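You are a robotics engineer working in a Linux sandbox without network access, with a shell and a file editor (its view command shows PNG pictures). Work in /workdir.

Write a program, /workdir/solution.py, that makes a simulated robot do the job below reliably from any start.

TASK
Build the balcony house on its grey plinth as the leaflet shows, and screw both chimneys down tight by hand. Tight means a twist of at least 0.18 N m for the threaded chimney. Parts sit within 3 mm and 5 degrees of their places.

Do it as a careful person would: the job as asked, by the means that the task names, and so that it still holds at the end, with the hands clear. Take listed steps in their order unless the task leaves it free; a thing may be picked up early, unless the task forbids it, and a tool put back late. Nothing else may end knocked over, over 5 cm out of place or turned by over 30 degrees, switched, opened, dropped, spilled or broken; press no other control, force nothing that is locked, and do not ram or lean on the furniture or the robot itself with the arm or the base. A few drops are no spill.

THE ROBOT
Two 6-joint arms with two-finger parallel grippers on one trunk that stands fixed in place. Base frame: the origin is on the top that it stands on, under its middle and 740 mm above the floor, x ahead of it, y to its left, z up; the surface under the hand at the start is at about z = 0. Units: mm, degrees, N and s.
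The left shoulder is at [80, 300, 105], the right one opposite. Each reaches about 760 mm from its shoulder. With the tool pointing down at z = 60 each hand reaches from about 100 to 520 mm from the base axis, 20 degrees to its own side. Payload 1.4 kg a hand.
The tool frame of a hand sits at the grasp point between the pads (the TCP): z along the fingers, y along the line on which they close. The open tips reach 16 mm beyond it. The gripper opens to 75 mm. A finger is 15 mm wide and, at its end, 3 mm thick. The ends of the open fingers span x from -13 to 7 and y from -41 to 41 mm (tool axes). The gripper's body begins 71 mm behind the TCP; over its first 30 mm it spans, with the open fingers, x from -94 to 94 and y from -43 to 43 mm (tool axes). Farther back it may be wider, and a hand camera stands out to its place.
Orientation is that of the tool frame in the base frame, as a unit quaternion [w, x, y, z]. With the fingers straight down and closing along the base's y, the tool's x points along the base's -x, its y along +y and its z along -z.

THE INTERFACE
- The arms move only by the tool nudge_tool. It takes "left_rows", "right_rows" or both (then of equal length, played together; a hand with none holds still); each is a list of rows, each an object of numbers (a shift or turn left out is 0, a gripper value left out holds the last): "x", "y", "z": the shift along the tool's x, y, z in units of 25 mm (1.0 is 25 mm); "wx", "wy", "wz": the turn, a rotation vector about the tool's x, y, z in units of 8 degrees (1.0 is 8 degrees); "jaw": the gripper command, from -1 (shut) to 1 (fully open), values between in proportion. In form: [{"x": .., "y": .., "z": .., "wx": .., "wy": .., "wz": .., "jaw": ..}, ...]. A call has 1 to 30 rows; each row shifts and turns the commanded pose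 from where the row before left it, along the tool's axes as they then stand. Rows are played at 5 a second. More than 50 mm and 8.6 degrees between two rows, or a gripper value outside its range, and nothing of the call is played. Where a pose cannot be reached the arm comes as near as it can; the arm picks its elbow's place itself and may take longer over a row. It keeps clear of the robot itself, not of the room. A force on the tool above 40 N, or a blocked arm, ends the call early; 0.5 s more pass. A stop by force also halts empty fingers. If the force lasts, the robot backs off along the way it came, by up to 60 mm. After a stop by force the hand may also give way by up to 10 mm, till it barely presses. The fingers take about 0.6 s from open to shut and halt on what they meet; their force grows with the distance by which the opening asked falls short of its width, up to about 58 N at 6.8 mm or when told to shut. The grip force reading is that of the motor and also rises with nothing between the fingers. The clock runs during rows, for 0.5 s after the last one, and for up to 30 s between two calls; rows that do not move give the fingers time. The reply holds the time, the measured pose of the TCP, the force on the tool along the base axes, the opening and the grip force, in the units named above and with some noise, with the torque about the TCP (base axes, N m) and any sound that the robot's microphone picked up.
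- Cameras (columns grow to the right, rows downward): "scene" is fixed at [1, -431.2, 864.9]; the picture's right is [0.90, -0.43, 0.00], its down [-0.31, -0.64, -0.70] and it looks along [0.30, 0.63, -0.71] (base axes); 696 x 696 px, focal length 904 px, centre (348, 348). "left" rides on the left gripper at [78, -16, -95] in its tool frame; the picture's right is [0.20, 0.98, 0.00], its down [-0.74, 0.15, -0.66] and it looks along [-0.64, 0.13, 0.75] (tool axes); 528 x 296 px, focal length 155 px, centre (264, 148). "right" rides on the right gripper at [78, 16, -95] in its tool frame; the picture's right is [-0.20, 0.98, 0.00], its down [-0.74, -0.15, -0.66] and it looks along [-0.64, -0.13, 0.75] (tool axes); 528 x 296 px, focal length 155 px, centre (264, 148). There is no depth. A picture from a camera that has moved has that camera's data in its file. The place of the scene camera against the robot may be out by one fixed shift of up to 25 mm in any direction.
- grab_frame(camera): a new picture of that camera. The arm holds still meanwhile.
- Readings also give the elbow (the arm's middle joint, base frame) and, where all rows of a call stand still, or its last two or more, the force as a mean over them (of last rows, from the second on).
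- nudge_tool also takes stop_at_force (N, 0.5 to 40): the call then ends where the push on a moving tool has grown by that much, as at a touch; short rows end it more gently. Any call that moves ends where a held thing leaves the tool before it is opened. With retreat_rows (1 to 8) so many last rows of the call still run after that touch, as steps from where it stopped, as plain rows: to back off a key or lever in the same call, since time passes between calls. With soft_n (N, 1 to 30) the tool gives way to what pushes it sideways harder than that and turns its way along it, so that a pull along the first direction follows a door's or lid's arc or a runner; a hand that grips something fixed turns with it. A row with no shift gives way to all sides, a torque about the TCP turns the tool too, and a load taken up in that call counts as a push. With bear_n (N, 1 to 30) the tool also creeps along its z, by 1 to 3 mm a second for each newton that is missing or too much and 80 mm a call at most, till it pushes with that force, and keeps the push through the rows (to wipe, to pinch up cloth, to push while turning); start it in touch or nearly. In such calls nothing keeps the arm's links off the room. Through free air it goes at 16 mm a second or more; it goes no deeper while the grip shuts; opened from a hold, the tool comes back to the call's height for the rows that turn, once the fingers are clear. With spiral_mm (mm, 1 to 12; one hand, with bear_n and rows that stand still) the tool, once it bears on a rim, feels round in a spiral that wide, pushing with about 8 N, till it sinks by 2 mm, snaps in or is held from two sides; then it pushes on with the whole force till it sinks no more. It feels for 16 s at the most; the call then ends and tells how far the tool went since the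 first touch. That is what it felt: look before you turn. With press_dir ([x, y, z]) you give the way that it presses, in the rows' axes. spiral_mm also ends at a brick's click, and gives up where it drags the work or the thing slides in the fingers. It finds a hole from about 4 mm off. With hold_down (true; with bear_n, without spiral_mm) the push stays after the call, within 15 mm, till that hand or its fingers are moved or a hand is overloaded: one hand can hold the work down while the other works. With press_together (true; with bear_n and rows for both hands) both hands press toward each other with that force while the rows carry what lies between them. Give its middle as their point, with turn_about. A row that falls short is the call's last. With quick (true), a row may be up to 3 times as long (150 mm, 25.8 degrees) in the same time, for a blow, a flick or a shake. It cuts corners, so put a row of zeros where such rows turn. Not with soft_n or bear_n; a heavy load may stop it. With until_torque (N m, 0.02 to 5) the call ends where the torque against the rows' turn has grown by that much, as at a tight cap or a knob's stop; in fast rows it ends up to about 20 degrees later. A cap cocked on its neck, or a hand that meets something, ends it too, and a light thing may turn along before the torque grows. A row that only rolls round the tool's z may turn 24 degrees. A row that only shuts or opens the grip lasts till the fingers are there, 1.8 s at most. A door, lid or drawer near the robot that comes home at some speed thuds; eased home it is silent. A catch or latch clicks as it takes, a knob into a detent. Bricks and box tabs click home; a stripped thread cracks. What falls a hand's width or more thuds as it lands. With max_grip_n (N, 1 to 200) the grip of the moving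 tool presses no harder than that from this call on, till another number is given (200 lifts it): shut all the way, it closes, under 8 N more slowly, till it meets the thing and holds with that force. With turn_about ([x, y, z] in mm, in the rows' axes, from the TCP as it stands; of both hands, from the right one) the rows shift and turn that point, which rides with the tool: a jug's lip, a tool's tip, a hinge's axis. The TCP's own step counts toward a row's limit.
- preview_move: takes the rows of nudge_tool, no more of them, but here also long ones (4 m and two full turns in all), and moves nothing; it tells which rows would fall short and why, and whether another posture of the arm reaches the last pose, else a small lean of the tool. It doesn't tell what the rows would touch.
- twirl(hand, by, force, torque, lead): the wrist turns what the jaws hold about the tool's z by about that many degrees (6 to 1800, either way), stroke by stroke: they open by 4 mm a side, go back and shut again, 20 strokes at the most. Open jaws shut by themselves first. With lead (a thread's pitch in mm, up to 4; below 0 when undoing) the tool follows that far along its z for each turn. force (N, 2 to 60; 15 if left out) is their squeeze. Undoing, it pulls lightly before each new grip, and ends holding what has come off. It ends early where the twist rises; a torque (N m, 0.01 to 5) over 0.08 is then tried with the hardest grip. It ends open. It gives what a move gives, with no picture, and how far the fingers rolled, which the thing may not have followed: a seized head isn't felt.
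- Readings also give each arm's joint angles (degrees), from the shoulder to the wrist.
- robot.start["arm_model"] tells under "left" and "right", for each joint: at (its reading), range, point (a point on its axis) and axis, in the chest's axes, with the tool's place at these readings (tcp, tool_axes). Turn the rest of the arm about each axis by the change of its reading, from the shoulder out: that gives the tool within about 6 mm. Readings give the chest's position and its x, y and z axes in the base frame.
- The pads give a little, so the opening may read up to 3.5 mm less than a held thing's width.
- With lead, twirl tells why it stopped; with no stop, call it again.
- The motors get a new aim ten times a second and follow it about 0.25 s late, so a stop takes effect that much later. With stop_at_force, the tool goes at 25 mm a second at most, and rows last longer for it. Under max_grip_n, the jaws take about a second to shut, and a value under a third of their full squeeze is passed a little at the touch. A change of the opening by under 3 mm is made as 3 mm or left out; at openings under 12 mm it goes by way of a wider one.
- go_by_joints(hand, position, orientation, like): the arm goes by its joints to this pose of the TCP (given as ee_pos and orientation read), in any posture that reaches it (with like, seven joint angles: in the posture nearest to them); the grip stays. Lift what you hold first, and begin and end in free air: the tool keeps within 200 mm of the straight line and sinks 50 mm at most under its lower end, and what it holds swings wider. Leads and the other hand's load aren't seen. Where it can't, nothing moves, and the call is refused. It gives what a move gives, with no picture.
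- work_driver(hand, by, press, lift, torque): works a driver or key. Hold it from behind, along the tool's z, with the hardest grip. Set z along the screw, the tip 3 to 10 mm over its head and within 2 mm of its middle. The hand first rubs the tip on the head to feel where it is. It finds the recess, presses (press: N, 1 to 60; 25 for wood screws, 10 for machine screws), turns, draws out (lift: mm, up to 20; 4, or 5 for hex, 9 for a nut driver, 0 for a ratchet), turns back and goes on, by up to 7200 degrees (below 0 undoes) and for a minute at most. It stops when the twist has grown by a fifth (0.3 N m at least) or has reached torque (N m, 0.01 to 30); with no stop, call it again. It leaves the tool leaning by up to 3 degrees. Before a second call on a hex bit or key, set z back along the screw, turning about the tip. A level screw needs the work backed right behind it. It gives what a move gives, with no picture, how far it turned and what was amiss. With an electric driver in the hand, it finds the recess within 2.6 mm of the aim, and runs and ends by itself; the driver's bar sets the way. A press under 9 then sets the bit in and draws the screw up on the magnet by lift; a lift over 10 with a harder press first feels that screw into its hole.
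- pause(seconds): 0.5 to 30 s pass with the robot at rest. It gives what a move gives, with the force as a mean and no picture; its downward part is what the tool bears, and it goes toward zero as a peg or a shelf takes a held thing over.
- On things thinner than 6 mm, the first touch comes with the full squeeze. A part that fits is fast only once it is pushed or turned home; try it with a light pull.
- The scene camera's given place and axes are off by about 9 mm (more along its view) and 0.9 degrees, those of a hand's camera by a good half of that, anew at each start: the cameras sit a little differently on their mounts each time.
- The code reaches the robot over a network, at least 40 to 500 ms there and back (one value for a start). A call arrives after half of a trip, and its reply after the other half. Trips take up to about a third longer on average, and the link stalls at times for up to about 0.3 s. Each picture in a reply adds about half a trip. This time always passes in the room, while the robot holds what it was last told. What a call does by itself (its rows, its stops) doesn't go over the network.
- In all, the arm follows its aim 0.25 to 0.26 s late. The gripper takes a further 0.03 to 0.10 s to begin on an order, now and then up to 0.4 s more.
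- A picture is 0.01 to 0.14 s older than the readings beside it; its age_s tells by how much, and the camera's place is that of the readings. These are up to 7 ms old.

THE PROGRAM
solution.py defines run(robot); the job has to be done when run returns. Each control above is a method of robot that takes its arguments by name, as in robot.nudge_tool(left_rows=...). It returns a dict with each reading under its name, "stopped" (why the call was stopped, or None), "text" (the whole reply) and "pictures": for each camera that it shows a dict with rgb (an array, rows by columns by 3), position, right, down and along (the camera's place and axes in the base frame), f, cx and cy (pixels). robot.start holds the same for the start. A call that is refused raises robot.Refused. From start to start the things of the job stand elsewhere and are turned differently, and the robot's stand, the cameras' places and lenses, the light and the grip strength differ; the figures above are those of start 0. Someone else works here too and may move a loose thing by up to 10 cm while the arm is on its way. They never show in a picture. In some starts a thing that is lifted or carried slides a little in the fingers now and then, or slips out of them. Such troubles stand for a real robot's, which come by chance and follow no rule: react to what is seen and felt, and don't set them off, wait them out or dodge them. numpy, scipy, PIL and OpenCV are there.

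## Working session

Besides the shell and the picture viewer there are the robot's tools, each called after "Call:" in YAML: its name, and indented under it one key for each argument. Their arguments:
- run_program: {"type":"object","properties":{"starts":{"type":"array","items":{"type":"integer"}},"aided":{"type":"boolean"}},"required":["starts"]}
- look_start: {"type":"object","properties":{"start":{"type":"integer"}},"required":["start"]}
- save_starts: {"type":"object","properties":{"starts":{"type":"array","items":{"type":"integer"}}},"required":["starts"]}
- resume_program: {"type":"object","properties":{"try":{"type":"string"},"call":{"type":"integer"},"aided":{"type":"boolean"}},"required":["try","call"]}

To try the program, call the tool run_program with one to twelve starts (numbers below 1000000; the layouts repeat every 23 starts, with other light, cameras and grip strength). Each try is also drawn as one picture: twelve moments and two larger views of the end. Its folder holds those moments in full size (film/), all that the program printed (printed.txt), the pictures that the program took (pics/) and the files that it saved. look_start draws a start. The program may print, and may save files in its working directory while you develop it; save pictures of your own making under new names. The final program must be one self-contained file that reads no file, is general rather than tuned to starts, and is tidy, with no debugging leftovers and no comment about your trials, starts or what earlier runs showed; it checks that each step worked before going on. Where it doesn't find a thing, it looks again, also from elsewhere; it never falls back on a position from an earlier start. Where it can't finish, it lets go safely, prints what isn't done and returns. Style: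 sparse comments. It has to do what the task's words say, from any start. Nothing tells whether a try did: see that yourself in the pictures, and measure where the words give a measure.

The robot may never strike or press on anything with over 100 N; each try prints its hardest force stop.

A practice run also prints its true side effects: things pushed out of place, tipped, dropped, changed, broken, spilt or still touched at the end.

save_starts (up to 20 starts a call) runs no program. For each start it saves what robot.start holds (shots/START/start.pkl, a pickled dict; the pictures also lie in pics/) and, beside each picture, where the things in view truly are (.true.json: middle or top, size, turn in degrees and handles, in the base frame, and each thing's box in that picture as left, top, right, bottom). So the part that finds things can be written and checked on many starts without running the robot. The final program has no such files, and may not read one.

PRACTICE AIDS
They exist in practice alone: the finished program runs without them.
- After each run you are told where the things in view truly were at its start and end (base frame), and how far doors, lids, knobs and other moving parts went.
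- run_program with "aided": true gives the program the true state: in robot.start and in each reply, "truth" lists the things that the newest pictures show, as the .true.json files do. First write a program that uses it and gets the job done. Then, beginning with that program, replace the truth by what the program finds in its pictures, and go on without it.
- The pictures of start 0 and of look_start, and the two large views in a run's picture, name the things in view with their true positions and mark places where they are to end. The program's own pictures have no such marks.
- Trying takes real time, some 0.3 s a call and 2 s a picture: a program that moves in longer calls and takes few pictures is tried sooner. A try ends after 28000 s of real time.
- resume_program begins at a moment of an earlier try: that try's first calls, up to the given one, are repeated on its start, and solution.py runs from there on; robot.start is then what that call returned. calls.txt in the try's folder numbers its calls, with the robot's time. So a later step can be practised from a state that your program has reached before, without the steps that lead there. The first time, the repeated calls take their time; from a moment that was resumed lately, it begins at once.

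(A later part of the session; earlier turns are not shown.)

```bash
cd /workdir && cat src/parts.py src/find.py
```

```text
from solid import *

# ---------------------------------------------------------------- the kit and the robot's body

PEG_PITCH = 36
PEG_X = [k * PEG_PITCH for k in (-1.5, -0.5, 0.5, 1.5)]


def storey(height, slots, half, frame, paint):
    solids = [box(WHITE, -70, 70, -10.5, 23.3, 0, height)]
    walls = [-70] + [x + k * half for x in slots for k in BOTH] + [70]
    solids += [box(WHITE, a, b, -20, -10.5, 0, height) for a, b in zip(walls[::2], walls[1::2])]
    for x in slots:
        solids.append(box(paint, x - half, x + half, -20, -10.5, 0, 4.7))
        solids += [box(paint, x + k * frame, x + k * (frame + 8), -23.3, -20, 0, height - 0.8)
                   for k in BOTH]
    return solids + [hole(45 * k, 0.3, z, 4.2) for k in BOTH for z in (0, height)]


def panel(paint, half, pane, sill):
    return [box(paint, -half, half, -4, 4, 0, 62.8)] + [
        patch(DARK, 1.3 * k, pane * k, y, sill, 57) for k in BOTH for y in (-4, 4)]


SOLIDS = {
    "plinth": [box(STONE, -84.7, 84.7, -59.7, 59.7, 0, 19.7)]
    + [drum(STEEL, 45 * k, 28, 19.7, 212, 2.9) for k in BOTH]
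    + [box(BLUE, 68 * k - 4.2, 68 * k + 4.2, -36.2, -27.8, 19.7, 90) for k in BOTH],
    "ground storey": storey(70, [0], 18.5, 15, BLUE)
    + [patch(RED, 23 * k, 70 * k, -20, 0, 20) for k in BOTH]
    + [patch(BLUE, 34.3 * k, 55.7 * k, -20, 30, 55) for k in BOTH],
    "door": panel(GREEN, 18, 11.8, 40.2),
    "floor": [box(BROWN, -78, 78, -27.5, 47.5, 0, 6.8), box(BROWN, -78, 78, -47.5, -27.5, 0, 17.8)]
    + [hole(45 * k, 22.5, z, 4.6) for k in BOTH for z in (0, 6.8)]
    + [hole(x, -37.5, 17.8, 4.8) for x in PEG_X],
    "upper storey": storey(72, [-30, 30], 14.5, 11, RED),
    "shutter": panel(YELLOW, 14, 8.9, 43),
    "baluster": [drum(BLUE, 0, 0, *d, sides=12) for d in (
        (0, 10, 3.8), (10, 13.5, 6.3), (13.5, 19, 4.4, 6.2), (19, 29.3, 6.2, 4.4),
        (29.3, 32, 6.3), (32, 39.4, 2.9))],
    "handrail": [box(RED, -70, 70, -8, 8, 0, 10.8)] + [hole(x, 0, z, 4) for x in PEG_X for z in (0, 10.8)],
    "roof": [beam(CLAY, -88, 88, [(-46, 0), (46, 0), (46, 5), (11, 21.5), (-11, 21.5), (-46, 5)]),
             box(CLAY, -88, 88, -11, 11, 20, 36)] + [hole(45 * k, 0, z, 4) for k in BOTH for z in (0, 36)],
    "chimney": [drum(WHITE, 0, 0, *d, sides=8) for d in (
        (0, 24, 10.1), (24, 26.8, 12.1), (26.8, 30, 12.1, 5.8))] + [hole(0, 0, z, 5.4) for z in (0, 30)],
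    "door rack": [box(WOOD, -85, 85, -15, 15, 0, 17.8)],
    "peg rack": [box(WOOD, -85, 85, -14, 14, 0, 15)]
    + [hole(x, 0, 15, 5) for x in (-63, -21, 21, 63)],
    "leaflet": [beam(PAPER, -210, 210, [(-96.5, 0), (-94, 0), (39, 264), (37, 265)]),
                box(PAPER, -210, 210, -90, 96.5, 0, 1.5)],
}
SHAPES = {name: Shape(solids) for name, solids in SOLIDS.items()}

# Sections of a finger from its tip back: z, least x, inner and outer y.
FINGER = np.array([(14.6, -4.4, 0, 2.75), (3.6, -16, 0.4, 4.8), (-11.8, -29.3, 0.95, 7.6),
                   (-51.2, -63.5, 3.4, 24.2), (-62, -100, 4.1, 26)])
FINGER_FACE = 5.8
# Capsules round the arm: frame, two ends, radius.
LIMBS = [(0, (0, 0, -85), (5, 0, -30), 45), (1, (0, -16, 0), (0, 16, 0), 40),
         (1, (0, 0, 40), (0, 0, 230), 35), (2, (0, -16, 0), (0, 16, 0), 40),
         (2, (-55, -16, 20), (-55, 16, 20), 36), (2, (-52, 0, 40), (0, 0, 250), 31),
         (3, (0, -12, 0), (0, 12, 0), 34), (3, (-70, 0, 72), (0, 0, 72), 34),
         (3, (-10, 0, 20), (-10, 0, 60), 34), (5, (0, 0, 0), (0, 0, 65), 30)]
MAST = [((-12, 0, 0), (-12, 0, 35), 66), ((-15, 0, 60), (-165, 0, 580), 36),
        ((-155, 0, 600), (-145, 0, 740), 60)]


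@functools.lru_cache(8)
def hand_shape(width, rim):
    half = width / 2
    solids = [box(ROBOT, -102, 8 + rim, -max(43, half + 26 + rim), max(43, half + 26 + rim), -130, -64 + rim)]
    for k in BOTH:
        rings = [np.array([(x - rim, a - rim, z), (FINGER_FACE + rim, a - rim, z),
                           (FINGER_FACE + rim, b + rim, z), (x - rim, b + rim, z)]) + (0, half, rim)
                 for z, x, a, b in FINGER]
        solids += [(ROBOT, a * (1, k, 1), b * (1, k, 1), "sharp") for a, b in zip(rings, rings[1:])]
    return Shape(solids)


LIMB_SHAPES = {k: Shape([limb(a, b, r + 3) for j, a, b, r in LIMBS if j == k]) for k in (0, 1, 2, 3, 5)}
LIMB_SHAPES[6] = Shape([box(ROBOT, -15, 100, -36, 36, -135, -104)])
MAST_BODY = Node(np.eye(4), shape=Shape([limb(*m) for m in MAST]))
from see import *

# ---------------------------------------------------------------- finding things

STOCK = {"plinth": 1, "roof": 1, "floor": 1, "door": 1, "shutter": 2, "door rack": 1, "peg rack": 1,
         "leaflet": 2, "upper storey": 1, "ground storey": 1, "handrail": 1, "baluster": 4, "chimney": 2}
FIXTURES = ("door rack", "peg rack", "leaflet")
SYMMETRY = {"roof": 2, "handrail": 2, "door": 2, "shutter": 2, "door rack": 2, "peg rack": 2,
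            "chimney": 8, "baluster": 24}
LOOKALIKES = [("ground storey", "upper storey"), ("door rack", "peg rack")]
PANELS = ("door", "shutter")
FACING_ROBOT = rz(-90)
RACK_FLOOR = 6.0
SIDES_DOWN = [rx(90), ry(90), rx(-90), ry(-90), rx(180)]
TOPPLED = {"ground storey": SIDES_DOWN, "upper storey": SIDES_DOWN, "door": SIDES_DOWN[:2],
           "shutter": SIDES_DOWN[:2], "floor": [rx(188.4), rx(90)], "baluster": [rx(90)],
           "roof": [rx(221.5), rx(180), ry(90)], "handrail": [rx(90)], "chimney": [rx(85.2), rx(180)]}


def twins(name):
    """The turns that leave a part looking the same."""
    return rz(np.linspace(0, 360, SYMMETRY.get(name, 1), endpoint=False))


def bottom(name, poses):
    return (poses[..., 2, :3] @ SHAPES[name].corners.T).min(-1) + poses[..., 2, 3]


def on_table(name, poses):
    return raised(poses, -bottom(name, poses))


@functools.cache
def rests(name):
    """Poses in which a part may lie at the origin, the upright one first."""
    return on_table(name, np.array([np.eye(4), *TOPPLED.get(name, [])]))


def tipping(a, b):
    """The least turn from one direction to another, as a rotation vector."""
    return unit(np.cross(a, b)) * np.degrees(np.arccos(np.clip((a * b).sum(-1, keepdims=True), -1, 1)))


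def turned_about(point, v):
    return shift(point) @ untwist(np.concatenate([0 * v, v], -1)) @ shift(-point)


class Part(Node):
    """A thing of the kit. Its base is the height that it rests at, or None if it is propped up."""

    def __init__(self, name, T, base=0.0):
        super().__init__(T, shape=SHAPES[name])
        self.name, self.base, self.plain = name, base, False

    @property
    def racked(self):
        return self.base == RACK_FLOOR

    @property
    def upset(self):
        return bool(self.base is None or self.world[2, 2] < 0.9)

    def level(self, base):
        """The nearest pose in which the part would rest at that height."""
        T, ups = self.world, (rests(self.name)[:, None] @ twins(self.name))[..., 2, :3].reshape(-1, 3)
        T = T @ turned_about(self.shape.middle, tipping(ups[(ups @ T[2, :3]).argmax()], T[2, :3]))
        return raised(on_table(self.name, T), base)

    def off(self, T):
        return norm(apply(T, self.shape.corners) - apply(self.world, self.shape.corners)).max()

    def loosen(self, slide, swivel, rise=0.25, tilt=0.15):
        """Sets the spread round the present pose, given along and across the table."""
        R = self.world[:3, :3] ** 2
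        self.put(self.T, np.sqrt(np.square([(slide, slide, rise), (tilt, tilt, swivel)]) @ R).ravel())

    def ground(self, slide, swivel):
        """As loosen, round the pose in which the part rests."""
        if self.base is None:
            return self.loosen(slide, swivel, slide, swivel)
        self.loosen(slide, swivel)
        self.prior = self.level(self.base)

    def depth_in(self, other):
        """How deep the middles of this part's solids lie in another's."""
        p = apply(inv(other.world) @ self.world, (self.shape.low + self.shape.high) / 2)[:, None]
        return np.minimum(p - other.shape.low, other.shape.high - p).min(2).max()


def sightings(view, name, known):
    """Places on the table where a picture shows a part's paint that nothing known explains."""
    shape = SHAPES[name]
    paint, step, height = shape.paint[0], max(3.0, shape.radius / 16), 16 if name == "plinth" else shape.middle[2]
    grid = lattice(np.arange(-60, 720, step), np.arange(-860, 860, step), [height])[:, :, 0]
    uv = view.project(grid)
    mass = lookup(view.paint_maps[paint], uv) / np.float32(255) * view.within(uv)
    mass[(mass < 0.4) | (norm(grid - view.eye) > min(0.15 * shape.radius, 3.2) * view.f)] = 0
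    if name.endswith("rack"):
        mass *= np.any([norm(grid - k.middle) < 130 for k in known if k.name in PANELS], 0)
    hit = cast(view.eye, unit(grid[mass > 0] - view.eye), [*known, *view.robot_bodies])[1]
    mass[mass > 0] *= ~np.isin(hit, (paint, ROBOT, PAPER, STEEL))
    size = 0.3 * shape.radius / step
    peak = cv2.GaussianBlur(mass, (0, 0), size) - 0.8 * cv2.GaussianBlur(mass, (0, 0), 3 * size)
    i, j = np.nonzero((peak == cv2.dilate(peak, np.ones((int(2 * size) * 2 + 1,) * 2))) & (peak > 0.08))
    return [(peak[i[k], j[k]], grid[i[k], j[k]], view) for k in np.argsort(-peak[i, j])[:7]]


def gathered(seen, radius):
    """Joins sightings of the same place: spots with their views, the likeliest first."""
    while seen:
        peaks, spots = (np.array([s[k] for s in seen]) for k in (0, 1))
        near = norm(spots[:, None] - spots) < radius
        group = near[(near @ peaks ** 2).argmax()]
        yield sorted((s[1:] for s, inside in zip(seen, group) if inside),
                     key=lambda s: norm(s[0] - s[1].eye) / s[1].f + 9 * (not best_views([s[1]], s[0], 1, 30)))
        seen = [s for s, inside in zip(seen, group) if not inside]


def guesses(matcher, name, spot, known):
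    """The poses round a spot that suit one picture best."""
    shape, view, base = SHAPES[name], matcher.view, RACK_FLOOR * (name in PANELS)
    pixels = shape.radius * view.f / norm(spot - view.eye)
    blurs = (5.0, 2.4, 1.6) if pixels > 70 else (2.4, 1.6, 1.0) if pixels > 15 else (1.6, 1.0, 1.0)
    starts, swivel = raised(rz(np.arange(0, 360 / SYMMETRY.get(name, 1), 22.5)), base), 7
    starts = shift((spot - apply_all(starts, shape.middle[None])[:, 0]) * (1, 1, 0)) @ starts
    if name == "leaflet":
        offsets = lattice((-40, 10, 60), (-90, -30, 30, 90), [-spot[2]]).reshape(-1, 3)
        starts, swivel = shift(spot + offsets) @ FACING_ROBOT, 2.5
    found = []
    for T in starts:
        part = Part(name, T, base)
        part.loosen(min(2 + shape.radius / 7, 22), swivel)
        found.append((matcher.search([part], part, part.spread, known, blurs, 400), part))
    found.sort(key=lambda f: -f[0])
    return [part for score, part in found[:3] if score > max(0.2, 0.75 * found[0][0])]


def rate(part, outlines, views, others, benefit=0.15):
    """Tells from 0 to 1 how well a part suits the pictures; None if they hardly show it."""
    edges, amount = agreement(outlines, part)
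    if amount < 3 + part.shape.radius / 5:
        return None
    colour = colour_agreement(views, part, [k for k in others if k is not part])
    part.dbg = edges, colour, amount  # DEV
    return edges * min(1.0, benefit + colour)


def judge(part, views, known, slack=1.0):
    others = [k for k in known if k is not part]
    part.loosen(6, 6, *((6, 6) if part.base is None else (0.25 * slack ** 2, 0.15 * slack)))
    merit = rate(part, align(views, [part], [part], others), views, others)
    return 0.0 if merit is None or any(part.depth_in(k) > 3.5 for k in others) else merit


def best_views(views, point, count, rim=3):
    views = [v for v in views if v.within(v.project(point), rim)
             and cast(v.eye, unit([point - v.eye]), v.robot_bodies)[0][0] > norm(point - v.eye)]
    return sorted(views, key=lambda v: norm(point - v.eye) / v.f)[:count]


def lacking(name, known):
    return STOCK[name] - sum(part.name == name for part in known)


def least_merit(name):
    return 0.3 if name == "leaflet" else 0.5


def best_reading(part, views, others, slack=1.0):
    """Tries a part as its lookalike and turned round; gives the merit and the best of them."""
    names = next((group for group in LOOKALIKES if part.name in group), [part.name])
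    turns = [np.eye(4), rx(180)][:1 + part.upset]
    if part.name == "handrail":  # alike on both sides, and nearly so one hole along
        turns = [turns[-1 if part.world[2, 2] < 0 else 0] @ shift((x, 0, 0)) for x in (0, -PEG_PITCH, PEG_PITCH)]
    if part.name not in (*SYMMETRY, "leaflet"):
        turns += [T @ rz(180) for T in turns]
    middle, rated = part.shape.middle, []
    for name, half_turn in itertools.product(names, turns):
        option = Part(name, part.world @ shift(middle) @ half_turn @ shift(-middle), part.base)
        merit = judge(option, views, others, slack)
        amount = sum(Outline(view, option, others).weight.sum() for view in views) if len(turns) > 1 else 1
        rated.append((merit * amount ** 0.5, merit, option))
    log("reading", part.name, [np.round(r[:2], 2) for r in rated], level=2)  # DEV
    first, second = (sorted(rated, key=lambda r: -r[0]) * 2)[:2]
    close = first is not second and second[0] > 0.75 * first[0]
    upset = close and second[0] > first[0] * math.exp(0.15 * paint_lead(views, first[2], second[2], others))
    first[2].plain = len(views) > 2 and not close
    return (second if upset else first)[1:]


def one_hole_along(part, views, known):
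    """Whether this is the handrail, and the pictures show it a hole's distance from where it is thought to be."""
    if part.name != "handrail":
        return False
    others = [k for k in known if k is not part]
    shifted = [Part(part.name, part.world @ shift((k * PEG_PITCH, 0, 0))) for k in BOTH]
    log("one hole", [round(paint_lead(views, option, part, others), 2) for option in shifted])  # DEV
    return any(paint_lead(views, option, part, others) > 0.4 for option in shifted)


def at_rest(merit, part, views, others):
    """Takes a part as lying flat on the table or standing in its rack, if that suits the pictures as well."""
    for base in (RACK_FLOOR, 0.0) if part.name in PANELS and part.world[2, 2] > 0.9 else (0.0,):
        flat = Part(part.name, part.level(base), base)
        gap = part.off(flat.T)
        if gap < 2 or gap < 9 and judge(flat, views, others) > 0.92 * merit:
            return flat
    return part


def hunt(names, views, known, slack=1.0):
    """Adds to the known parts, and gives, the upright ones of these kinds that one view shows and others bear out."""
    seen, count = {name: [] for name in names if lacking(name, known)}, len(known)
    for view, name in itertools.product(views, seen):
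        seen[name] += sightings(view, name, known)
    for name, shape in ((name, SHAPES[name]) for name in seen):
        for group in itertools.islice(gathered(seen[name], 8 + shape.radius / 2), lacking(name, known) + 3):
            for spot, view in group[:2 * bool(lacking(name, known))]:
                matcher, some = Matcher(view, shape.paint[0]), list(dict.fromkeys([view] + best_views(views, spot, 5)))
                rated = [(judge(part, some[:3], known, slack), part) for part in guesses(matcher, name, spot, known)]
                merit, part = max(rated, key=lambda r: r[0], default=(0, None))
                if merit > 0.6 * least_merit(name):
                    merit, part = best_reading(part, some, known, slack)
                log("hunt", name, spot, len(group), merit, level=2)  # DEV
                if merit > least_merit(name) and lacking(part.name, known):
                    known.append(part)
                    break
    return known[count:]


def review(parts, views, known):
    """Takes the best reading of each of these parts, and drops what the views don't bear out."""
    rated = [best_reading(part, best_views(views, part.middle, 7), [k for k in known if k is not part])
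             for part in parts]
    known[:] = [k for k in known if k not in parts]
    for merit, part in sorted(rated, key=lambda r: -r[0]):
        if merit > 0.8 * least_merit(part.name) and lacking(part.name, known):
            known.append(part)


# ---------------------------------------------------------------- finding a fallen part, however it lies

SKETCH_POINTS = 72


@functools.cache
def sketches(name):
    """A part's edges as seen from all round: the directions, and for each the points, tangents, weights and inner sides."""
    part, k = Part(name, shift(300 * UP)), np.arange(140)
    cameras = shift(part.middle) @ rz(137.5 * k) @ ry(np.degrees(np.arccos(1 - (k + 0.5) / 70))) @ shift(-330 * UP)
    picture, rows = dict(rgb=np.zeros((200, 200, 3)), f=2200 / part.shape.radius ** 0.5, cx=100, cy=100), []
    for camera in cameras:
        o = Outline(View(picture, Node(camera)), part)
        some = np.resize(np.argsort(-o.weight * RANDOM.uniform(0.3, 1, len(o.weight))), SKETCH_POINTS)
        rows.append(np.c_[o.points, o.along, o.weight, o.inward][some].T)
    return -cameras[:, :3, 2], np.float32(rows)


class Clues:
    """What one picture shows of a missing part round a point: edges, and paint that nothing known explains."""

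    def __init__(self, view, name, point, known):
        self.view, self.name, self.scale = view, name, view.f / norm(point - view.eye)
        uv = lattice(*(np.arange(1.5, n, 3) for n in view.size)).swapaxes(0, 1)
        depth, hit = (cv2.resize(np.float32(a).reshape(uv.shape[:2]), view.size, interpolation=cv2.INTER_NEAREST)
                      for a in cast(view.eye, view.rays(uv.reshape(-1, 2)), [*known, *view.robot_bodies])[:2])
        areas = [view.paint_maps[paint] / np.float32(255) * cv2.erode(np.float32(~np.isin(hit, (paint, ROBOT, PAPER))), None)
                 for paint in dict.fromkeys(SHAPES[name].paint) if paint != DARK]
        self.area, self.depth = sum(areas), depth
        self.field = cv2.merge([view.grain, *(cv2.Sobel(areas[0], -1, *d, scale=0.4) for d in ((1, 0), (0, 1)))])

    def votes(self, points):
        uv = self.view.project(points)
        shown = self.view.within(uv) & (norm(points - self.view.eye) < lookup(self.depth, uv, cv2.INTER_NEAREST) + 5)
        return np.array([lookup(self.area, uv) * shown, shown])

    def scores(self, poses, blur, count):
        """For each pose, the sums of edges met, of paint met and of edges in sight."""
        view, blur, out = self.view, max(1.0, blur * self.scale), []
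        field = cv2.GaussianBlur(self.field, (0, 0), blur) * blur
        directions, drawings = sketches(self.name)
        middle = np.float32(SHAPES[self.name].middle)[:, None]
        for C in np.array_split(np.float32(inv(view.node.world) @ poses), len(poses) // 1500 + 1):
            drawing = drawings[((inv(C)[:, :3, 3] - middle.T) @ directions.T).argmax(1), :, :count]
            p, t = C[:, :3, :3] @ drawing[:, :3] + C[:, :3, 3:], C[:, :3, :3] @ drawing[:, 3:6]
            inner = 0.65 * p + 0.35 * (C[:, :3, :3] @ middle + C[:, :3, 3:])
            x, within = (c[:, :2] / np.maximum(c[:, 2:], 1) for c in (p, inner))
            uv, within = (c.swapaxes(1, 2) * np.float32(view.f) + np.float32(view.centre) for c in (x, within))
            du, dv = (t[:, :2] - x * t[:, 2:]).swapaxes(0, 1)
            found, length = lookup(field, uv), du * du + dv * dv + 1e-6
            edges = ((found[..., 0] * (dv * dv - du * du) - 2 * found[..., 1] * du * dv) / length
                     + (found[..., 3] * du - found[..., 2] * dv) * drawing[:, 7] / np.sqrt(length))
            shown = view.within(uv) & (np.sqrt((p * p).sum(1)) < lookup(self.depth, uv, cv2.INTER_NEAREST) + 5)
            weight = drawing[:, 6] * shown / drawing[:, 6].sum(1, keepdims=True)
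            out.append([(weight * value).sum(1) for value in (edges, lookup(self.area, within), 1)])
        return np.concatenate(out, 1)


def scatter(name, point, clues, known, duds, count=30000):
    """Random poses lying on whatever is under them, most of them where the pictures show stray paint."""
    shape, cell = SHAPES[name], 4.0
    span = np.arange(-280, 281, cell)
    grid, above = lattice(span, span, [0])[:, :, 0] + point * (1, 1, 0), point + 9000 * UP
    rays = unit(grid - above)
    relief = (above[2] + rays[..., 2] * cast(above, rays.reshape(-1, 3), known)[0].reshape(len(span), -1)).clip(0)
    odds = 0
    for height in {round(h / 8) * 8 for h in apply_all(rests(name), shape.middle[None])[:, 0, 2]}:
        paint, shown = sum(clue.votes(grid + (relief + height)[..., None] * UP) for clue in clues)
        odds = np.maximum(odds, paint / (shown + 1))
    odds = odds * (abs(grid[..., :2] - (310, 0)) < (370, 850)).all(2)
    for dud in duds:
        odds = odds * (norm(grid - dud * (1, 1, 0)) > 10 + shape.radius / 2)
    odds = (odds ** 3 * np.exp(-(norm(grid - point) / 200) ** 2)).ravel() + 1e-9
    spots = grid.reshape(-1, 3)[RANDOM.choice(len(odds), count, p=odds / odds.sum())]
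    spots += RANDOM.normal(size=(count, 3)) * (1, 1, 0) * (2 + shape.radius / 8)
    tilts = RANDOM.normal(size=(count, 3)) * RANDOM.choice((0, 0, 0, 10, 25, 70), (count, 1))
    poses = rz(RANDOM.uniform(0, 360, count)) @ RANDOM.choice(rests(name), count) @ turned_about(shape.middle, tilts)
    poses = on_table(name, shift(spots - apply_all(poses, shape.middle[None])[:, 0]) @ poses)
    lift = np.zeros(count)
    for corner in sketches(name)[1][::3, :3, 0]:
        p = poses[:, :3, :3] @ corner + poses[:, :3, 3]
        i, j = np.rint((p - grid[0, 0])[:, :2].T / cell).astype(int).clip(0, len(span) - 1)
        lift = np.maximum(lift, relief[i, j] - p[:, 2])
    return raised(poses, lift * (np.arange(count) % 4 > 0))


def locate(name, point, views, known, duds=(), guess=None):
    """The pose round a point that suits all the pictures best: its merit and the part."""
    shape, clues = SHAPES[name], [Clues(view, name, point, known) for view in views]

    def score(poses, blur, count):
        edges, paint, shown = sum(clue.scores(poses.reshape(-1, 4, 4), blur, count) for clue in clues)
        return (edges / (shown + 1) * (0.25 + paint / (shown + 0.5))).reshape(poses.shape[:-2])

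    poses, size = scatter(name, point, clues, known, duds), 1.5 + shape.radius / 9
    scores = score(poses, size, 30)
    for keep, tries, share in ((250, 24, 1), (120, 30, 0.85), (60, 50, 0.7), (30, 70, 0.5), (16, 90, 0.35), (10, 120, 0.25)):
        poses, blur = poses[np.argsort(-scores)[:keep]], share * size
        steps = RANDOM.normal(size=(2, keep, tries, 3)) * np.linspace(0, blur, tries)[:, None]
        poses = shift(steps[0]) @ poses[:, None] @ turned_about(shape.middle, steps[1] * 85 / shape.radius)
        scores = score(poses, blur, SKETCH_POINTS)
        poses, scores = poses[np.arange(keep), scores.argmax(1)], scores.max(1)
    rated = []
    for part in [Part(name, T, None) for T in poses[np.argsort(-scores)]] + [guess] * bool(guess):
        if part is guess or len(rated) < 3 and all(norm(part.middle - other.middle) > 4 for _, other in rated):
            near = best_views(views, part.middle, 7)
            merit, part = best_reading(part, near, known)
            rated.append((float(merit * min(1, len(near) / 3 + 0.1)), part))
    log("locate", name, np.sort(scores)[::-3], [(round(m, 2), p.middle.round()) for m, p in rated], level=2)  # DEV
    return max(rated, key=lambda r: r[0])
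def log(*a, level=1): pass  # DEV
def snap(*a): pass  # DEV
def record(*a): pass  # DEV
```

```bash
cd /workdir && cat src/watch.py
```

```text
from plan import *

# ---------------------------------------------------------------- looking and calibrating

HAND_VIEW_SPREAD = (0.3, 0.3, 0.3, 0.07, 0.07, 0.07)
SCENE_VIEW_SPREAD = (1.0, 1.0, 1.0, 0.03, 0.03, 0.03)
FINE = (4.0, 2.5, 1.5, 1.2)
Shot = collections.namedtuple("Shot", "view arm q swing")


def fit_mount(arm, views):
    """Finds a hand camera's place from the open fingers in the mean of its pictures."""
    picture = dict(arm.robot.start["pictures"][arm.hand], rgb=np.mean([v.rgb for v in views], 0))
    fingers = Node(shift(500 * UP), shape=hand_shape(FULLY_OPEN, 0))
    camera = Node(fingers.T @ arm.given_mount, spread=ERROR_SPREAD[12:18])
    palm = Node(fingers.T, shape=Shape([box(ROBOT, -120, 12, -80, 80, -135, -57)]))
    view = View(picture, camera, [palm])
    Matcher(view).search([fingers], camera, camera.spread)
    outlines = align([view], [fingers], [camera], reaches=(3.0, 2.0, 1.5, 1.2))
    log("mount", arm.hand, twist(inv(camera.prior) @ camera.T), agreement(outlines))  # DEV
    if agreement(outlines)[0] > 0.5:
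        arm.error[12:18] = arm.expected[12:18] = twist(inv(camera.prior) @ camera.T)
        arm.certainty[12:18, 12:18] = normal_equations(outlines, [camera], 1.5)[0]


class Watch(Room):
    """Keeps the room's model true by looking."""

    def __init__(self, robot):
        super().__init__(robot)
        self.scene_node = Node(camera_pose(robot.start["pictures"]["scene"]), spread=(14, 14, 14, 0.6, 0.6, 0.6))
        self.greys, self.hints, self.just_lost, self.surveyed = {}, [], False, False

    def scene(self):
        picture = self.robot.grab_frame(camera="scene")["pictures"]["scene"]
        node = Node(self.scene_node.T, spread=SCENE_VIEW_SPREAD)
        bodies = [MAST_BODY] + [body for arm in self.arms for body in arm.bodies()]
        return View(picture, node, bodies, self.greys.get("scene"))

    def look(self, arm):
        for _ in range(3):
            before = arm.tool
            picture = self.robot.grab_frame(camera=arm.hand)["pictures"][arm.hand]
            arm.note_pose(camera_pose(picture) @ inv(arm.given_mount))
            if apart(before, arm.tool)[0] < 0.6:
                break
            log("still moving", apart(before, arm.tool), level=2)  # DEV
        node = Node(arm.tool @ arm.mount(), spread=HAND_VIEW_SPREAD)
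        own = arm.bodies()
        bodies = [MAST_BODY, *arm.other.bodies(), *own[:3], Node(inv(arm.mount()), node, shape=own[-1].shape)]
        return View(picture, node, bodies, self.greys.get(arm.hand))

    def lookouts(self, arm, point, farthest):
        """Free postures from which a hand's camera sees a point, and the ways from the point to the camera."""
        q = RANDOM.uniform((-100, -30, 35, -10, 25, -112), (85, 50, 135, 84, 155, 112), (5000, 6))
        tools = arm.model(q)[-1]
        x, y, z = apply_all(inv(tools @ arm.mount()), point[None])[:, 0].T
        hand = apply_all(tools, hand_shape(FULLY_OPEN, 0).corners[::3])
        good = (abs(x) < 0.8 * z) & (abs(y + 0.35 * z) < 0.4 * z) & (abs(hand[..., :2] - (270, 0)) < (230, 760)).all((1, 2))
        q, out = q[good], (tools[good] @ arm.mount())[:, :3, 3] - point
        free = self.clearance(arm, q, FULLY_OPEN, self.obstacles(arm), self.unknown_height) > AMPLE - 0.1
        q, out = q[free], out[free]
        hidden = cast(point, unit(out), [p for p in self.parts if norm(p.middle - point) > 1])[0] < norm(out)
        distance = norm(out) + 150 * hidden
        best = np.argsort(distance)[:max(6, (distance < farthest).sum())]
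        return q[best], unit(out[best])

    def tour(self, arm, points, farthest):
        """Looks at each point from a posture and a side unlike the others."""
        chosen, shots = [np.r_[arm.q, 0 * UP]], []
        for point in points:
            ways = np.hstack(self.lookouts(self.use(arm), point, farthest))
            if len(ways):
                unlike = norm((ways[:, None] - chosen) * (1, 1, 1, 1, 1, 0.5, 100, 100, 100)).min(1)
                chosen.append(ways[unlike.argmax()])
        chosen = [way[:6] for way in chosen[1:]]
        while chosen:
            self.travel(arm, chosen.pop(abs(np.array(chosen) - arm.q).max(1).argmin()), FULLY_OPEN)
            shots.append(Shot(self.look(arm), arm, arm.q, arm.swing))
        return shots

    def views_of(self, point, count, farthest):
        arm = min(self.arms, key=lambda arm: norm(arm.foot - point))
        return [shot.view for shot in self.tour(arm, [point] * count, farthest)]

    def calibrate(self, shots, scenes, reaches=(2.0, 1.2)):
        """Fits the arms' errors, the cameras and the parts to all the pictures together."""
        def predicted(shot, error):
            return shot.arm.model(shot.q, shot.swing, error)[-1] @ shot.arm.mount(error)

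        def solve(H, g):
            n, m = len(g), len(ERROR_MEAN)
            H, g = np.pad(H, (0, 2 * m)), np.pad(g, (0, 2 * m))
            own = {arm: slice(n + k * m, n + k * m + m) for k, arm in enumerate(self.arms)}
            for arm, e in own.items():
                H[e, e], g[e] = arm.certainty, arm.certainty @ (arm.error - arm.expected)
            for k, (shot, J) in enumerate(zip(shots, slopes)):
                node, v, e = shot.view.node, slice(6 * k, 6 * k + 6), own[shot.arm]
                H[e, v] = -J / node.spread ** 2
                H[v, e] = H[e, v].T
                H[e, e] -= H[e, v] @ J.T
                g[e] += H[e, v] @ twist(inv(node.prior) @ node.T)
            step = np.linalg.solve(H, g)
            for arm, e in own.items():
                arm.error = arm.error - step[e]
            for shot in shots:
                shot.view.node.prior = predicted(shot, shot.arm.error)
            return step[:n]

        slopes, nudges = [], 0.01 * np.eye(len(ERROR_MEAN))
        for shot in shots:
            prior = shot.view.node.prior = predicted(shot, shot.arm.error)
            slopes.append(100 * twist(inv(prior) @ np.array([predicted(shot, shot.arm.error + d) for d in nudges])))
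        parts = [part for part in self.parts if part.name != "leaflet"]
        for part in parts:
            part.ground(30, 20)
        outlines = align([shot.view for shot in shots] + scenes, parts,
                         [shot.view.node for shot in shots] + [self.scene_node] + parts, self.parts, reaches, solve)
        for arm in self.arms:
            arm.node.T = arm.model(arm.q, arm.swing)[-1]
        return outlines

    def place_shot(self, shot, spread):
        """Finds where a picture was taken from; tells whether the known parts fit it."""
        node = shot.view.node
        parts = [part for part in self.parts if part.name != "leaflet"]
        node.put(shot.arm.model(shot.q, shot.swing)[-1] @ shot.arm.mount(), 3 * np.array(spread))
        Matcher(shot.view).search(parts, node, spread, self.parts, count=int(300 * spread[0]))
        share, amount = agreement(align([shot.view], parts, [node], self.parts))
        log("shot", shot.arm.hand, spread[0], twist(inv(node.prior) @ node.T), round(share, 2), round(amount), level=2)  # DEV
        node.spread = np.array(HAND_VIEW_SPREAD)
        return share > 0.52 and amount > 50

    def place_shots(self, shots, scenes):
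        placed = []
        for shot in shots * 2:
            if all(shot is not other for other in placed):
                before = sum(other.arm is shot.arm for other in placed)
                mm, degrees = (13, 2.7) if before < 2 else (6, 1.5) if before < 5 else (3, 0.6)
                if self.place_shot(shot, (mm,) * 3 + (degrees,) * 3):
                    placed.append(shot)
                    if before in (1, 4):
                        self.calibrate(placed, scenes, (1.5,))
        self.calibrate(placed, scenes)
        return placed

    def first_sight(self, views):
        """Finds what the scene camera shows, and from that how it hangs over the table."""
        grey = self.greys["scene"] = commonest_grey(np.concatenate([view.table_colours() for view in views]))
        for view in views:
            view.node, view.grey = self.scene_node, grey
        for name in STOCK:
            before = len(self.parts)
            hunt([name], views, self.parts, slack=6 if before < 2 else 3 if before < 4 else 2)
            if before < len(self.parts) < 9:
                self.calibrate([], views)
        log("first sight", len(self.parts), self.missing())  # DEV
        if len(self.parts) < 3:
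            raise Setback("the kit is not in sight")

    def first_tour(self, arm):
        middles = np.array([part.middle for part in self.parts if part.name != "leaflet"])
        near = np.resize(middles[np.argsort(norm(middles - arm.foot))], (8, 3))
        shots = self.tour(arm, (near + near.mean(0)) / 2, 430)
        views = [shot.view for shot in shots]
        fit_mount(arm, views)
        grey = self.greys[arm.hand] = commonest_grey(np.concatenate([view.table_colours() for view in views]))
        for view in views:
            view.grey, view.robot_bodies[-1].T = grey, inv(arm.mount())
        return shots

    def forget(self, part):
        self.parts.remove(part)
        self.hints = [part.middle * (1, 1, 0) + 25 * UP] + self.hints[:3]
        self.just_lost = True

    def refind_house(self, views, without=None):
        """Refines where the house stands, searching ever wider if it has been moved."""
        plinth, before, tries = self.plinth, self.plinth.T, []
        bodies = [part for part in self.house() if part is not without]
        for slide, view in [(0, None), *itertools.product((6, 20, 45, 60), views[-3:])]:
            plinth.T, views[-1].node.T = before, views[-1].node.prior
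            if slide:
                Matcher(view).search(bodies, plinth, (slide, slide, 0, 0, 0, slide / 3), self.parts, (5.0, 2.4, 1.6))
            plinth.ground(2, 1.5)
            outlines = align(views, bodies, [plinth, views[-1].node], self.parts, FINE)
            tries.append((agreement(outlines)[0], plinth.T))
            doubtful = any(share < 0.68 and amount > 60 for share, amount in (agreement(outlines, None, v) for v in views))
            if max(t[0] for t in tries) > 0.6 and (len(tries) > len(views) or not doubtful):
                break
        share, plinth.T = max(tries, key=lambda t: t[0])
        log("house", twist(inv(before) @ plinth.T), np.array([t[0] for t in tries]), [np.round(agreement(outlines, None, v), 2) for v in views])  # DEV
        if share < 0.4:
            plinth.T = before
            raise Setback("the house is not to be seen in its place")

    def take_stock(self, views):
        """Forgets the loose parts whose places these pictures show empty; tells whether there were any."""
        gone = []
        for part in self.loose():
            near = [view for view in best_views(views, part.middle, 2, 12)
                    if norm(part.middle - view.eye) < min(0.09 * part.shape.radius, 2.8) * view.f]
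            copy, others = Part(part.name, part.T), [p for p in self.parts if p is not part]
            copy.loosen(3, 3)
            merit = rate(copy, align(near, [copy], [copy], others, (3.0, 1.5)), near, others)
            log("stock", part.name, part.middle, merit, copy.dbg, [v.f for v in near]) if merit is not None and merit < 0.35 else 0  # DEV
            if merit is not None and merit < 0.15:
                gone.append(part)
        for part in gone:
            self.forget(part)
        return bool(gone)

    def make_sure(self, parts, views):
        """Looks at those parts that have a front and a back till it is plain what they are and how they stand."""
        for part in (part for part in parts if part.name not in (*SYMMETRY, *FIXTURES)):
            for _ in range(3):
                if best_reading(part, best_views(views, part.middle, 7), [p for p in self.parts if p is not part])[1].plain:
                    break
                log("unsure", part.name, part.middle)  # DEV
                views += self.views_of(part.middle, 2, 300)
        review(parts, views, self.parts)

    def track_down(self, name, point, views, duds):
        """Takes a closer look at what may be a missing part; tells whether there was anything to look at."""
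        merit, part = locate(name, point, views, self.parts, duds)
        log("sighted", name, merit, part.middle, part.world[2, :3])  # DEV
        if merit < 0.22:
            return False
        self.parts += [part] * (merit > 0.5)
        try:
            views += self.views_of(part.middle, 4, 150 + part.shape.radius)
        finally:
            self.parts = [p for p in self.parts if p is not part]
        merit, part = locate(name, part.middle, best_views(views, part.middle, 7) or views[-1:], self.parts, duds, part)
        if merit > least_merit(name):
            self.parts.append(at_rest(merit, part, best_views(views, part.middle, 7), self.parts))
            part = self.parts[-1]  # DEV
        else:
            duds.append(part.middle)
        log("located", name, merit, part.middle, part.world[2, :3], part.base, getattr(part, "dbg", 0))  # DEV
        snap("located" + name, views[-4:], [Outline(v, part, self.parts) for v in views[-4:]]); keep_views(self, views)  # DEV
        return True

    def search(self, needed=STOCK):
        """Looks for missing parts where they were last, then all over the table for needed or bulky ones."""
        middle = np.mean(self.hints or [part.middle for part in self.parts], 0)
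        grid = sorted(lattice((170, 430), np.arange(-600, 601, 300), [25]).reshape(-1, 3), key=lambda p: norm(p - middle))
        duds, keen = collections.defaultdict(list), 2 * len(self.hints) * self.just_lost
        for k, point in enumerate(self.hints * 2 + grid):
            if not any(k < keen or name in needed or SHAPES[name].radius > 40 for name in set(self.missing()) - set(FIXTURES)):
                break
            views = self.views_of(point, 5, 360)
            for arm in self.arms:
                self.park(arm)
            views.append(self.scene())
            if k < keen and self.named("plinth"):
                with contextlib.suppress(Setback):
                    self.refind_house(views)
                self.take_stock(views)
            else:
                self.make_sure(hunt(self.missing(), views, self.parts), views)
            for name in (name for name in self.missing() if name in TOPPLED):
                for _ in range(lacking(name, self.parts) + 1):
                    if not lacking(name, self.parts) or not self.track_down(name, point, views, duds[name]):
                        break
            log("searched", point, self.missing())  # DEV
        self.just_lost = False
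        if set(self.missing()) <= set(FIXTURES):
            self.hints = []

    def keep_out_of_sight(self, arm):
        """Lets a parked arm rest farther out if it hides the site from the scene camera."""
        eye = self.scene_node.T[:3, 3]
        sight = self.plinth.middle + RANDOM.uniform(-100, 100, (200, 3)) - eye
        if (cast(eye, unit(sight), arm.bodies())[0] < norm(sight)).mean() > 0.1:
            arm.rest_reach = REST_STRETCHED
        log("rest", arm.hand, arm.rest_reach)  # DEV

    def survey(self):
        """Gets the arms clear, finds the kit, and learns the errors of arms and cameras."""
        self.parts, self.strip, scenes = [], None, [self.scene()]
        for arm in (arm for arm in self.arms if arm.tool[2, 3] < self.unknown_height):
            arm.line(raised(arm.tool, max(0, 165 - arm.tool[2, 3])), 30, opening=FULLY_OPEN)
            outward = SIDE[arm.hand] * heading(arm.tool[:3, 3] - arm.foot)
            arm.play(np.linspace(arm.q, rest_joints(arm, outward), 9)[1:])
        for arm in self.arms:
            self.park(arm)
        scenes.append(self.scene())
        self.first_sight(scenes)
        middle = np.mean([part.middle for part in self.parts], 0)
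        order = sorted(self.arms, key=lambda arm: norm(arm.foot - middle))
        shots = self.place_shots([shot for arm in order for shot in self.first_tour(arm)], scenes)
        views = scenes[1:] + [shot.view for shot in shots]
        self.dev_shots = shots, scenes  # DEV
        self.make_sure(self.parts, views)
        log("reviewed", len(shots), len(self.parts), self.missing())  # DEV
        self.make_sure(hunt(self.missing(), views, self.parts), views)
        log("hunted", self.missing())  # DEV
        self.search()
        if not self.named("plinth") or not self.named("leaflet"):
            raise Setback("the plinth or the leaflet is not in sight")
        corners = np.concatenate([apply(p.world, p.shape.corners) for p in self.loose() + [self.plinth]])
        self.strip = np.array([(40, corners[:, 1].min()), (455, corners[:, 1].max())])
        for arm in order[::-1]:
            big = sorted((p.middle for p in self.parts if 60 < p.shape.radius < 200), key=lambda p: norm(p - arm.foot))
            shots += [shot for shot in self.tour(arm, big[:6 if arm is order[0] else 3], 230)
                      if self.place_shot(shot, (2, 2, 2, 0.4, 0.4, 0.4))]
        outlines = self.calibrate(shots, scenes, (2.0, 1.4, 1.2))
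        log("calibrated", len(shots), agreement(outlines), self.missing(), "rms", np.sqrt(np.mean([twist(inv(s.view.node.prior) @ s.view.node.T) ** 2 for s in shots], 0)))  # DEV
        for arm in self.arms: log(arm.hand, arm.error, level=2)  # DEV
        if agreement(outlines)[0] < 0.5:
            raise Setback("the pictures do not agree with one another")
        self.keep_out_of_sight(order[1])
        self.surveyed = True
```

```bash
cd /workdir && sed -n 1,300p src/job.py
```

```text
from watch import *

# ---------------------------------------------------------------- handling parts

OVER_ENTRY = 24.0
GRIP_SPREAD = (1.2, 0.4, 1.2, 0.6, 1.5, 0.6)
SLIDE_SPREAD = (6, 0.3, 6, 0.5, 10, 0.5)


class Handler(Watch):
    def __init__(self, robot):
        super().__init__(robot)
        self.leg, self.shove_next, self.sure_hold = None, False, True

    def lose(self, part, why):
        self.forget(part)
        raise Setback(f"the {part.name} {why}")

    def refind(self, part, views):
        """Refines where a loose part lies."""
        before, tries = part.T, []
        for widely in (False, True)[:1 + (len(views) == 1)]:
            part.T = before
            if widely:
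                part.loosen(9, 7)
                Matcher(views[0], part.shape.paint[0]).search([part], part, part.spread, self.parts)
            part.ground(2.5, 2.5)
            outlines = align(views, [part], [part] + [view.node for view in views], self.parts, FINE)
            merit = rate(part, [o for o in outlines if o.view is views[-1]], views[-1:], self.parts, 0.5)
            tries.append(((0.3 if merit is None else merit) - 0.04 * widely, part.T))
        merit, part.T = max(tries, key=lambda t: t[0])
        log("refind", part.name, twist(inv(before) @ part.T), np.array([t[0] for t in tries]), getattr(part, "dbg", 0))  # DEV
        snap("refind" + part.name, views, outlines) if len(views) > 1 or merit < 0.4 else 0  # DEV
        if merit < 0.3 or one_hole_along(part, views, self.parts):
            part.T = before
            self.lose(part, "is not where it was")

    def grip(self, arm, part, take, opening, width):
        """Comes down on a part, looking at it on the way, and shuts the jaws."""
        self.travel(self.use(arm), arm.joints(backed(part.world @ take, TABLE_RISE)), opening)
        planned, views = part.world @ take, [self.look(arm)]
        self.refind(part, views)
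        over = min(apply(part.world, part.shape.corners)[:, 2].max() - apply(planned, PAD * UP)[2] + 17, 50)
        if apart(planned, part.world @ take)[0] < 7:
            arm.settle(backed(part.world @ take, over), 2.0)
            views.append(self.look(arm))
            self.refind(part, views)
        tool, within = part.world @ take, min((opening - width) / 6, 1.5)
        if self.take_stock([views[-1], self.scene()]) or len(views) == 1 or apart(planned, tool)[0] > 7:
            raise Setback("a part has been moved")
        if norm((arm.tool - backed(tool, over))[:2, 3]) > 1.3 * within:
            arm.settle(backed(tool, over), within)
        try:
            arm.settle(tool, 1.0, 12)
        except Setback:
            self.lose(part, "could not be reached")
        log("at grasp", twist(inv(tool) @ arm.tool), (arm.tool - tool)[:3, 3])  # DEV
        arm.jaws(0)
        log("shut", arm.width, width, (arm.tool - tool)[:3, 3])  # DEV
        if not -4.5 < arm.width - width < 3.5:
            arm.jaws(opening)
            self.lose(part, "is not in the fingers as it should be")

    def pick(self, leg):
        arm, part, self.leg, self.sure_hold = leg.arm, leg.part, leg, True
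        self.grip(arm, part, leg.take, leg.opening, leg.width)
        off = apply(inv(arm.tool) @ part.world @ leg.take, PAD * UP) * (1, 0, 1)
        part.T, part.parent = shift(-PAD * UP) @ inv(leg.grasp), Node(shift(off), arm.node, GRIP_SPREAD)
        arm.load(part)
        arm.line(shift((CARRY_HEIGHT + 2) * way_up(arm.tool)) @ arm.tool, 10)
        self.measure_hold(arm)

    def slipped(self, arm):
        return arm.held and arm.width < self.leg.width - 5

    def check_grip(self, arm):
        if self.slipped(arm):
            raise Setback(f"the {arm.held.name} slipped out of the fingers")

    def measure_hold(self, arm, at_house=False):
        """Refines where the held part sits in the fingers, and where the house stands."""
        self.check_grip(arm)
        part, hold, views = arm.held, arm.held.parent, [self.look(arm)]
        if at_house:
            views.append(self.scene())
            self.refind_house(views)
        before, tries = hold.T, []
        for widen in (0, 0.5, 1, 2):
            hold.T = before
            if widen:
                Matcher(views[0], part.shape.paint[0]).search([part], hold, widen * np.array(SLIDE_SPREAD), self.parts)
            hold.put(hold.T, GRIP_SPREAD)
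            outlines = align(views[:1], [part], [hold], self.parts, FINE)
            share, amount = agreement(outlines)
            by_chance = 2.5 / max(amount, 5)
            merit = (share - 0.06 * widen - by_chance) * (share > 0.5) if widen else share
            tries.append((merit * amount ** 0.3, hold.T, hold.prior, share + by_chance))
            log("hold try", widen, share, amount, twist(inv(before) @ hold.T), level=2)  # DEV
            if share > 0.72 - 0.1 * widen - 0.6 * by_chance:
                break
        hold.T, hold.prior, share = max(tries, key=lambda t: t[0])[1:]
        if at_house:
            self.plinth.ground(1.0, 0.6)
            outlines = align(views, [part, *self.house()], [hold, self.plinth, views[1].node], self.parts, FINE[1:])
            from_afar, amount = agreement(outlines, part, views[1])
            share = from_afar if amount > 100 else share
        log("hold", part.name, twist(shift(-PAD * UP) @ hold.T), np.array([t[0] for t in tries]), [np.round(agreement(outlines, part, v), 2) for v in views])  # DEV
        snap("hold" + part.name, views, outlines)  # DEV
        if share < 0.46 and self.sure_hold and self.setbacks < 5:
            self.sure_hold = False
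            raise Setback(f"the {part.name} does not sit in the fingers as it should")

    def let_go(self, arm, rise):
        part = arm.held
        part.T, part.parent, part.base = part.world, None, 0.0
        arm.jaws(opening_for(self.leg.width))
        arm.load(None)
        arm.line(backed(arm.tool, rise), 16)

    def tool_for(self, arm, pose):
        return pose @ inv(arm.held.world) @ arm.tool

    def haul(self, arm, tool, droop=0.0):
        arm.follow(self.low_route(arm, tool, droop))
        self.check_grip(arm)

    def check_room(self, arm, tool, planned, rise):
        """Makes sure that a tool pose still works when it is no longer the planned one."""
        distance, angle = apart(tool, planned)
        if distance > 40 or angle > 25 or max(distance, angle) > 6 and self.strain(
                arm, backed(tool, 2), opening_for(arm.width), self.obstacles(arm), rise) == np.inf:
            raise Setback(f"the {arm.held.name} has slid in the fingers, or its place has moved")

    def lower(self, arm, tool, height, step):
        """Goes down to a height over a tool pose; tells how far short of it the hand stays."""
        arm.line(raised(tool, height), step, touching=True)
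        log("lower", height, (arm.tool - raised(tool, height))[:3, 3], rotvec((arm.tool @ inv(tool))[:3, :3]), arm.force)  # DEV
        self.check_grip(arm)
        return arm.tool[2, 3] - tool[2, 3] - height

    def set_down(self, arm, place, rest, droop=0.0):
        """Puts the held part on the table; one that may hang lower than it seems is let go where it touches."""
        part, planned = arm.held, self.tool_for(arm, place)
        self.haul(arm, backed(planned, CARRY_HEIGHT + droop), droop)
        self.measure_hold(arm)
        tool = self.tool_for(arm, place)
        self.check_room(arm, tool, planned, TABLE_RISE)
        arm.settle(raised(tool, 8 + 1.2 * droop), 2.0)
        for height in np.arange(-2.5 * (bottom(part.name, place) < 1), 1 + droop, 12)[::-1]:
            short = self.lower(arm, tool, height, 5)
            if short > 25:
                break
        if short > 7 and not droop:
            self.reserved = hulls(part.name, place) + self.reserved
            raise Setback(f"something is under the {part.name}")
        arm.ease()
        self.let_go(arm, TABLE_RISE)
        part.T = rest
        self.refind(part, [self.look(arm)])

    def put_aside(self, arm):
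        """Sets the held part down wherever that can be done; if its hold was unsure, it is looked for anew."""
        self.measure_hold(arm)
        part, sure, self.sure_hold = arm.held, self.sure_hold, False
        droop = part.shape.radius * (0.3 if sure else 1.1)
        for height, spare in itertools.product((0, 4, 10, 20), (False, True)):
            places, rested, cost = self.free_places(part, 400, spare)
            places, rise = raised(places, height), max(TABLE_RISE, CARRY_HEIGHT + droop)
            cost += self.strain(arm, self.tool_for(arm, places), opening_for(arm.width), self.obstacles(arm), rise)
            if (cost < np.inf).any():
                self.set_down(arm, places[cost.argmin()], rested[cost.argmin()], droop)
                return None if sure else self.forget(part)
        raise Setback(f"found no place to put the {part.name} down")

    def put_straight_down(self):
        """Sets a part for which no place was found on whatever is under it."""
        for arm in (arm for arm in self.arms if arm.held):
            points = apply(arm.held.world, skin(arm.held.name))
            drops = np.linspace(0, points[:, 2].min(), 60)
            touches = gaps(points - drops[:, None, None] * UP, 0, self.things([arm.held])) < 1
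            arm.line(raised(arm.tool, -drops[touches].min(initial=drops[-1])), 5, touching=True)
            self.let_go(arm, TABLE_RISE)

    def work_loose(self, part):
        """Has a part that can't be gripped looked for anew, or, every other time, pushed into the open."""
        self.shove_next = not self.shove_next
        if not self.shove_next:
            arm, tool, slide = self.plan_shove(part)
            log("SHOVE", part.name, part.middle, slide, arm.hand, tool[:3, 3], tool[:3, 2])  # DEV
            self.travel(self.use(arm), arm.joints(backed(tool, TABLE_RISE)), 0)
            arm.settle(raised(tool, 20), 1.5)
            arm.settle(tool, 1.0, 10)
            arm.line(shift(slide) @ tool, 4, touching=True)
            arm.line(backed(shift(slide - 4 * unit(slide)) @ tool, TABLE_RISE))
            part.T = shift(slide) @ part.T
        self.lose(part, "lay where it could not be gripped")


# ---------------------------------------------------------------- the job

FEEL_RADII = 0.75 * np.sqrt([0, *range(17)])
# A held chimney looks so much nearer to the hand's camera than it is.
CHIMNEY_NEARER = 0.6
SEAT_PLAY = 2.2
# The balusters can lean so far in their holes, and take the handrail along.
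RAIL_LEAN, RAIL_PLAY = 6.0, 1.9
THREAD_START = 4.5
STROKE = 90.0
SNUG, TIGHT = 0.12, 0.31
MOST_SETBACKS = 12


class Job(Handler):
    def __init__(self, robot):
        super().__init__(robot)
        self.drag, self.fitted, self.tight, self.amiss = None, {}, set(), set()
        self.turned = collections.Counter()

    def fit(self, leg, step):
        """Brings the held part over its guide, feels it in and lowers it to its seat."""
        arm, part = leg.arm, leg.part
        planned = self.seat(step) @ leg.twin @ leg.grasp

        def seated():
            tool = self.tool_for(arm, self.seat(step) @ leg.twin)
            release = max(step.release + planned[2, 3] - tool[2, 3], step.release) if step.release else 0
            self.check_room(arm, raised(tool, release), raised(planned, step.release), step.entry - release + 10)
            return tool, release or -2.5

        self.haul(arm, raised(seated()[0], step.entry + OVER_ENTRY))
        self.measure_hold(arm, True)
        inside = max(step.entry - 10, -2.5)
        inward = CHIMNEY_NEARER * (step.name == "chimney") * unit((arm.foot - planned[:3, 3]) * (1, 1, 0))
        for k, radius in enumerate(FEEL_RADII):
            arm.settle(raised(seated()[0], step.entry + 7), 1.5, 8)
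            self.measure_hold(arm, True)
            tool, end = seated()
            tool = shift(inward + radius * rz(137.5 * (k + self.setbacks))[:3, 0]) @ tool
            arm.settle(raised(tool, step.entry + 4), 0.5, 8)
            self.dev_relative(part, step)  # DEV
            if self.lower(arm, tool, inside, 4) < (8.3 if step.name == "chimney" else 5):
                break
            arm.line(raised(tool, step.entry + 10), 8)
        else:
            raise Setback(f"the {part.name} would not go in")
        for height in np.linspace(inside, end, math.ceil(abs(inside - end) / 45) + 1)[1:]:
            if self.lower(arm, tool, height, 9) > 14:
                break
        arm.ease()
        self.dev_relative(part, step)  # DEV

    def seat(self, step):
        return self.named(step.host)[0].world @ shift(step.seat)

    def gauge(self, arm, step, heights):
        """Tells how high over its seat a fitted part stands; None if it is not on its guide."""
        part, level = self.fitted[step].part, (inv(self.plinth.world) @ self.seat(step))[2, 3]
        seated = raised(part.T, level - part.T[2, 3])
        for again in range(3):
            part.T, tries = seated, []
            views = self.views_of(part.middle, 2, 260) if again else [self.look(arm)]
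            views.append(self.scene())
            self.refind_house(views, part)
            for height, lean in [(0, k * RAIL_LEAN) for k in BOTH if step.name == "handrail"] + [(h, 0) for h in heights]:
                guess = turned_about(seated[:3, 3] - 34 * UP, np.array([lean, 0, 0])) @ raised(seated, height)
                part.put(guess, (0.5, 0.5, 3, 0.6, 0.6, 6 if step.name == "chimney" else 0.5))
                outlines = align(views, [part], [part], self.parts, FINE[1:])
                merit = rate(part, outlines, views, self.parts) or 0
                tries.append((merit * agreement(outlines)[1] ** 0.3, merit, part.T))
                if height > 4 + step.release and max(t[1] for t in tries) > 0.62:
                    break
            _, merit, part.T = max(tries, key=lambda t: t[0])
            high = part.T[2, 3] - level
            log("gauge", part.name, twist(inv(seated) @ part.T), merit, [(round(t[1], 2), round(t[2][2, 3] - level, 1)) for t in tries[:4]], getattr(part, "dbg", 0))  # DEV
            snap("gauge" + part.name, views, [Outline(v, part, self.parts) for v in views])  # DEV
            self.dev_relative(part, step)  # DEV
            if one_hole_along(part, views, self.parts):
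                continue
            if merit > 0.35 if again else merit > 0.45 and high < rest_height(step) + SEAT_PLAY:
                return high
        return None

    def confirm(self, step):
        """Sees that a part has gone home; helps it down if it hasn't, and rights a handrail that leans."""
        leg = self.fitted[step]
        arm, part = leg.arm, leg.part
        for last in (False, False, False, True):
            high = self.gauge(arm, step, np.arange(0, step.entry + 2, 3.5))
            if high is None:
                del self.fitted[step]
                self.lose(part, "is not in its place")
            high -= rest_height(step)
            aside = abs((inv(self.seat(step)) @ part.world)[1, 3]) * (step.name == "handrail")
            if high < SEAT_PLAY and aside < RAIL_PLAY:
                part.T = raised(part.T, -high)
                return self.amiss.discard(step)
            if aside >= RAIL_PLAY:
                part.T = raised(inv(self.plinth.world) @ self.seat(step) @ leg.twin, max(high, 0))
            on_top = part.shape.high[0, 2] - apply(leg.grasp, PAD * UP)[2] + 8
            tool = raised(part.world @ leg.grasp, on_top if step.release else 0)
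```

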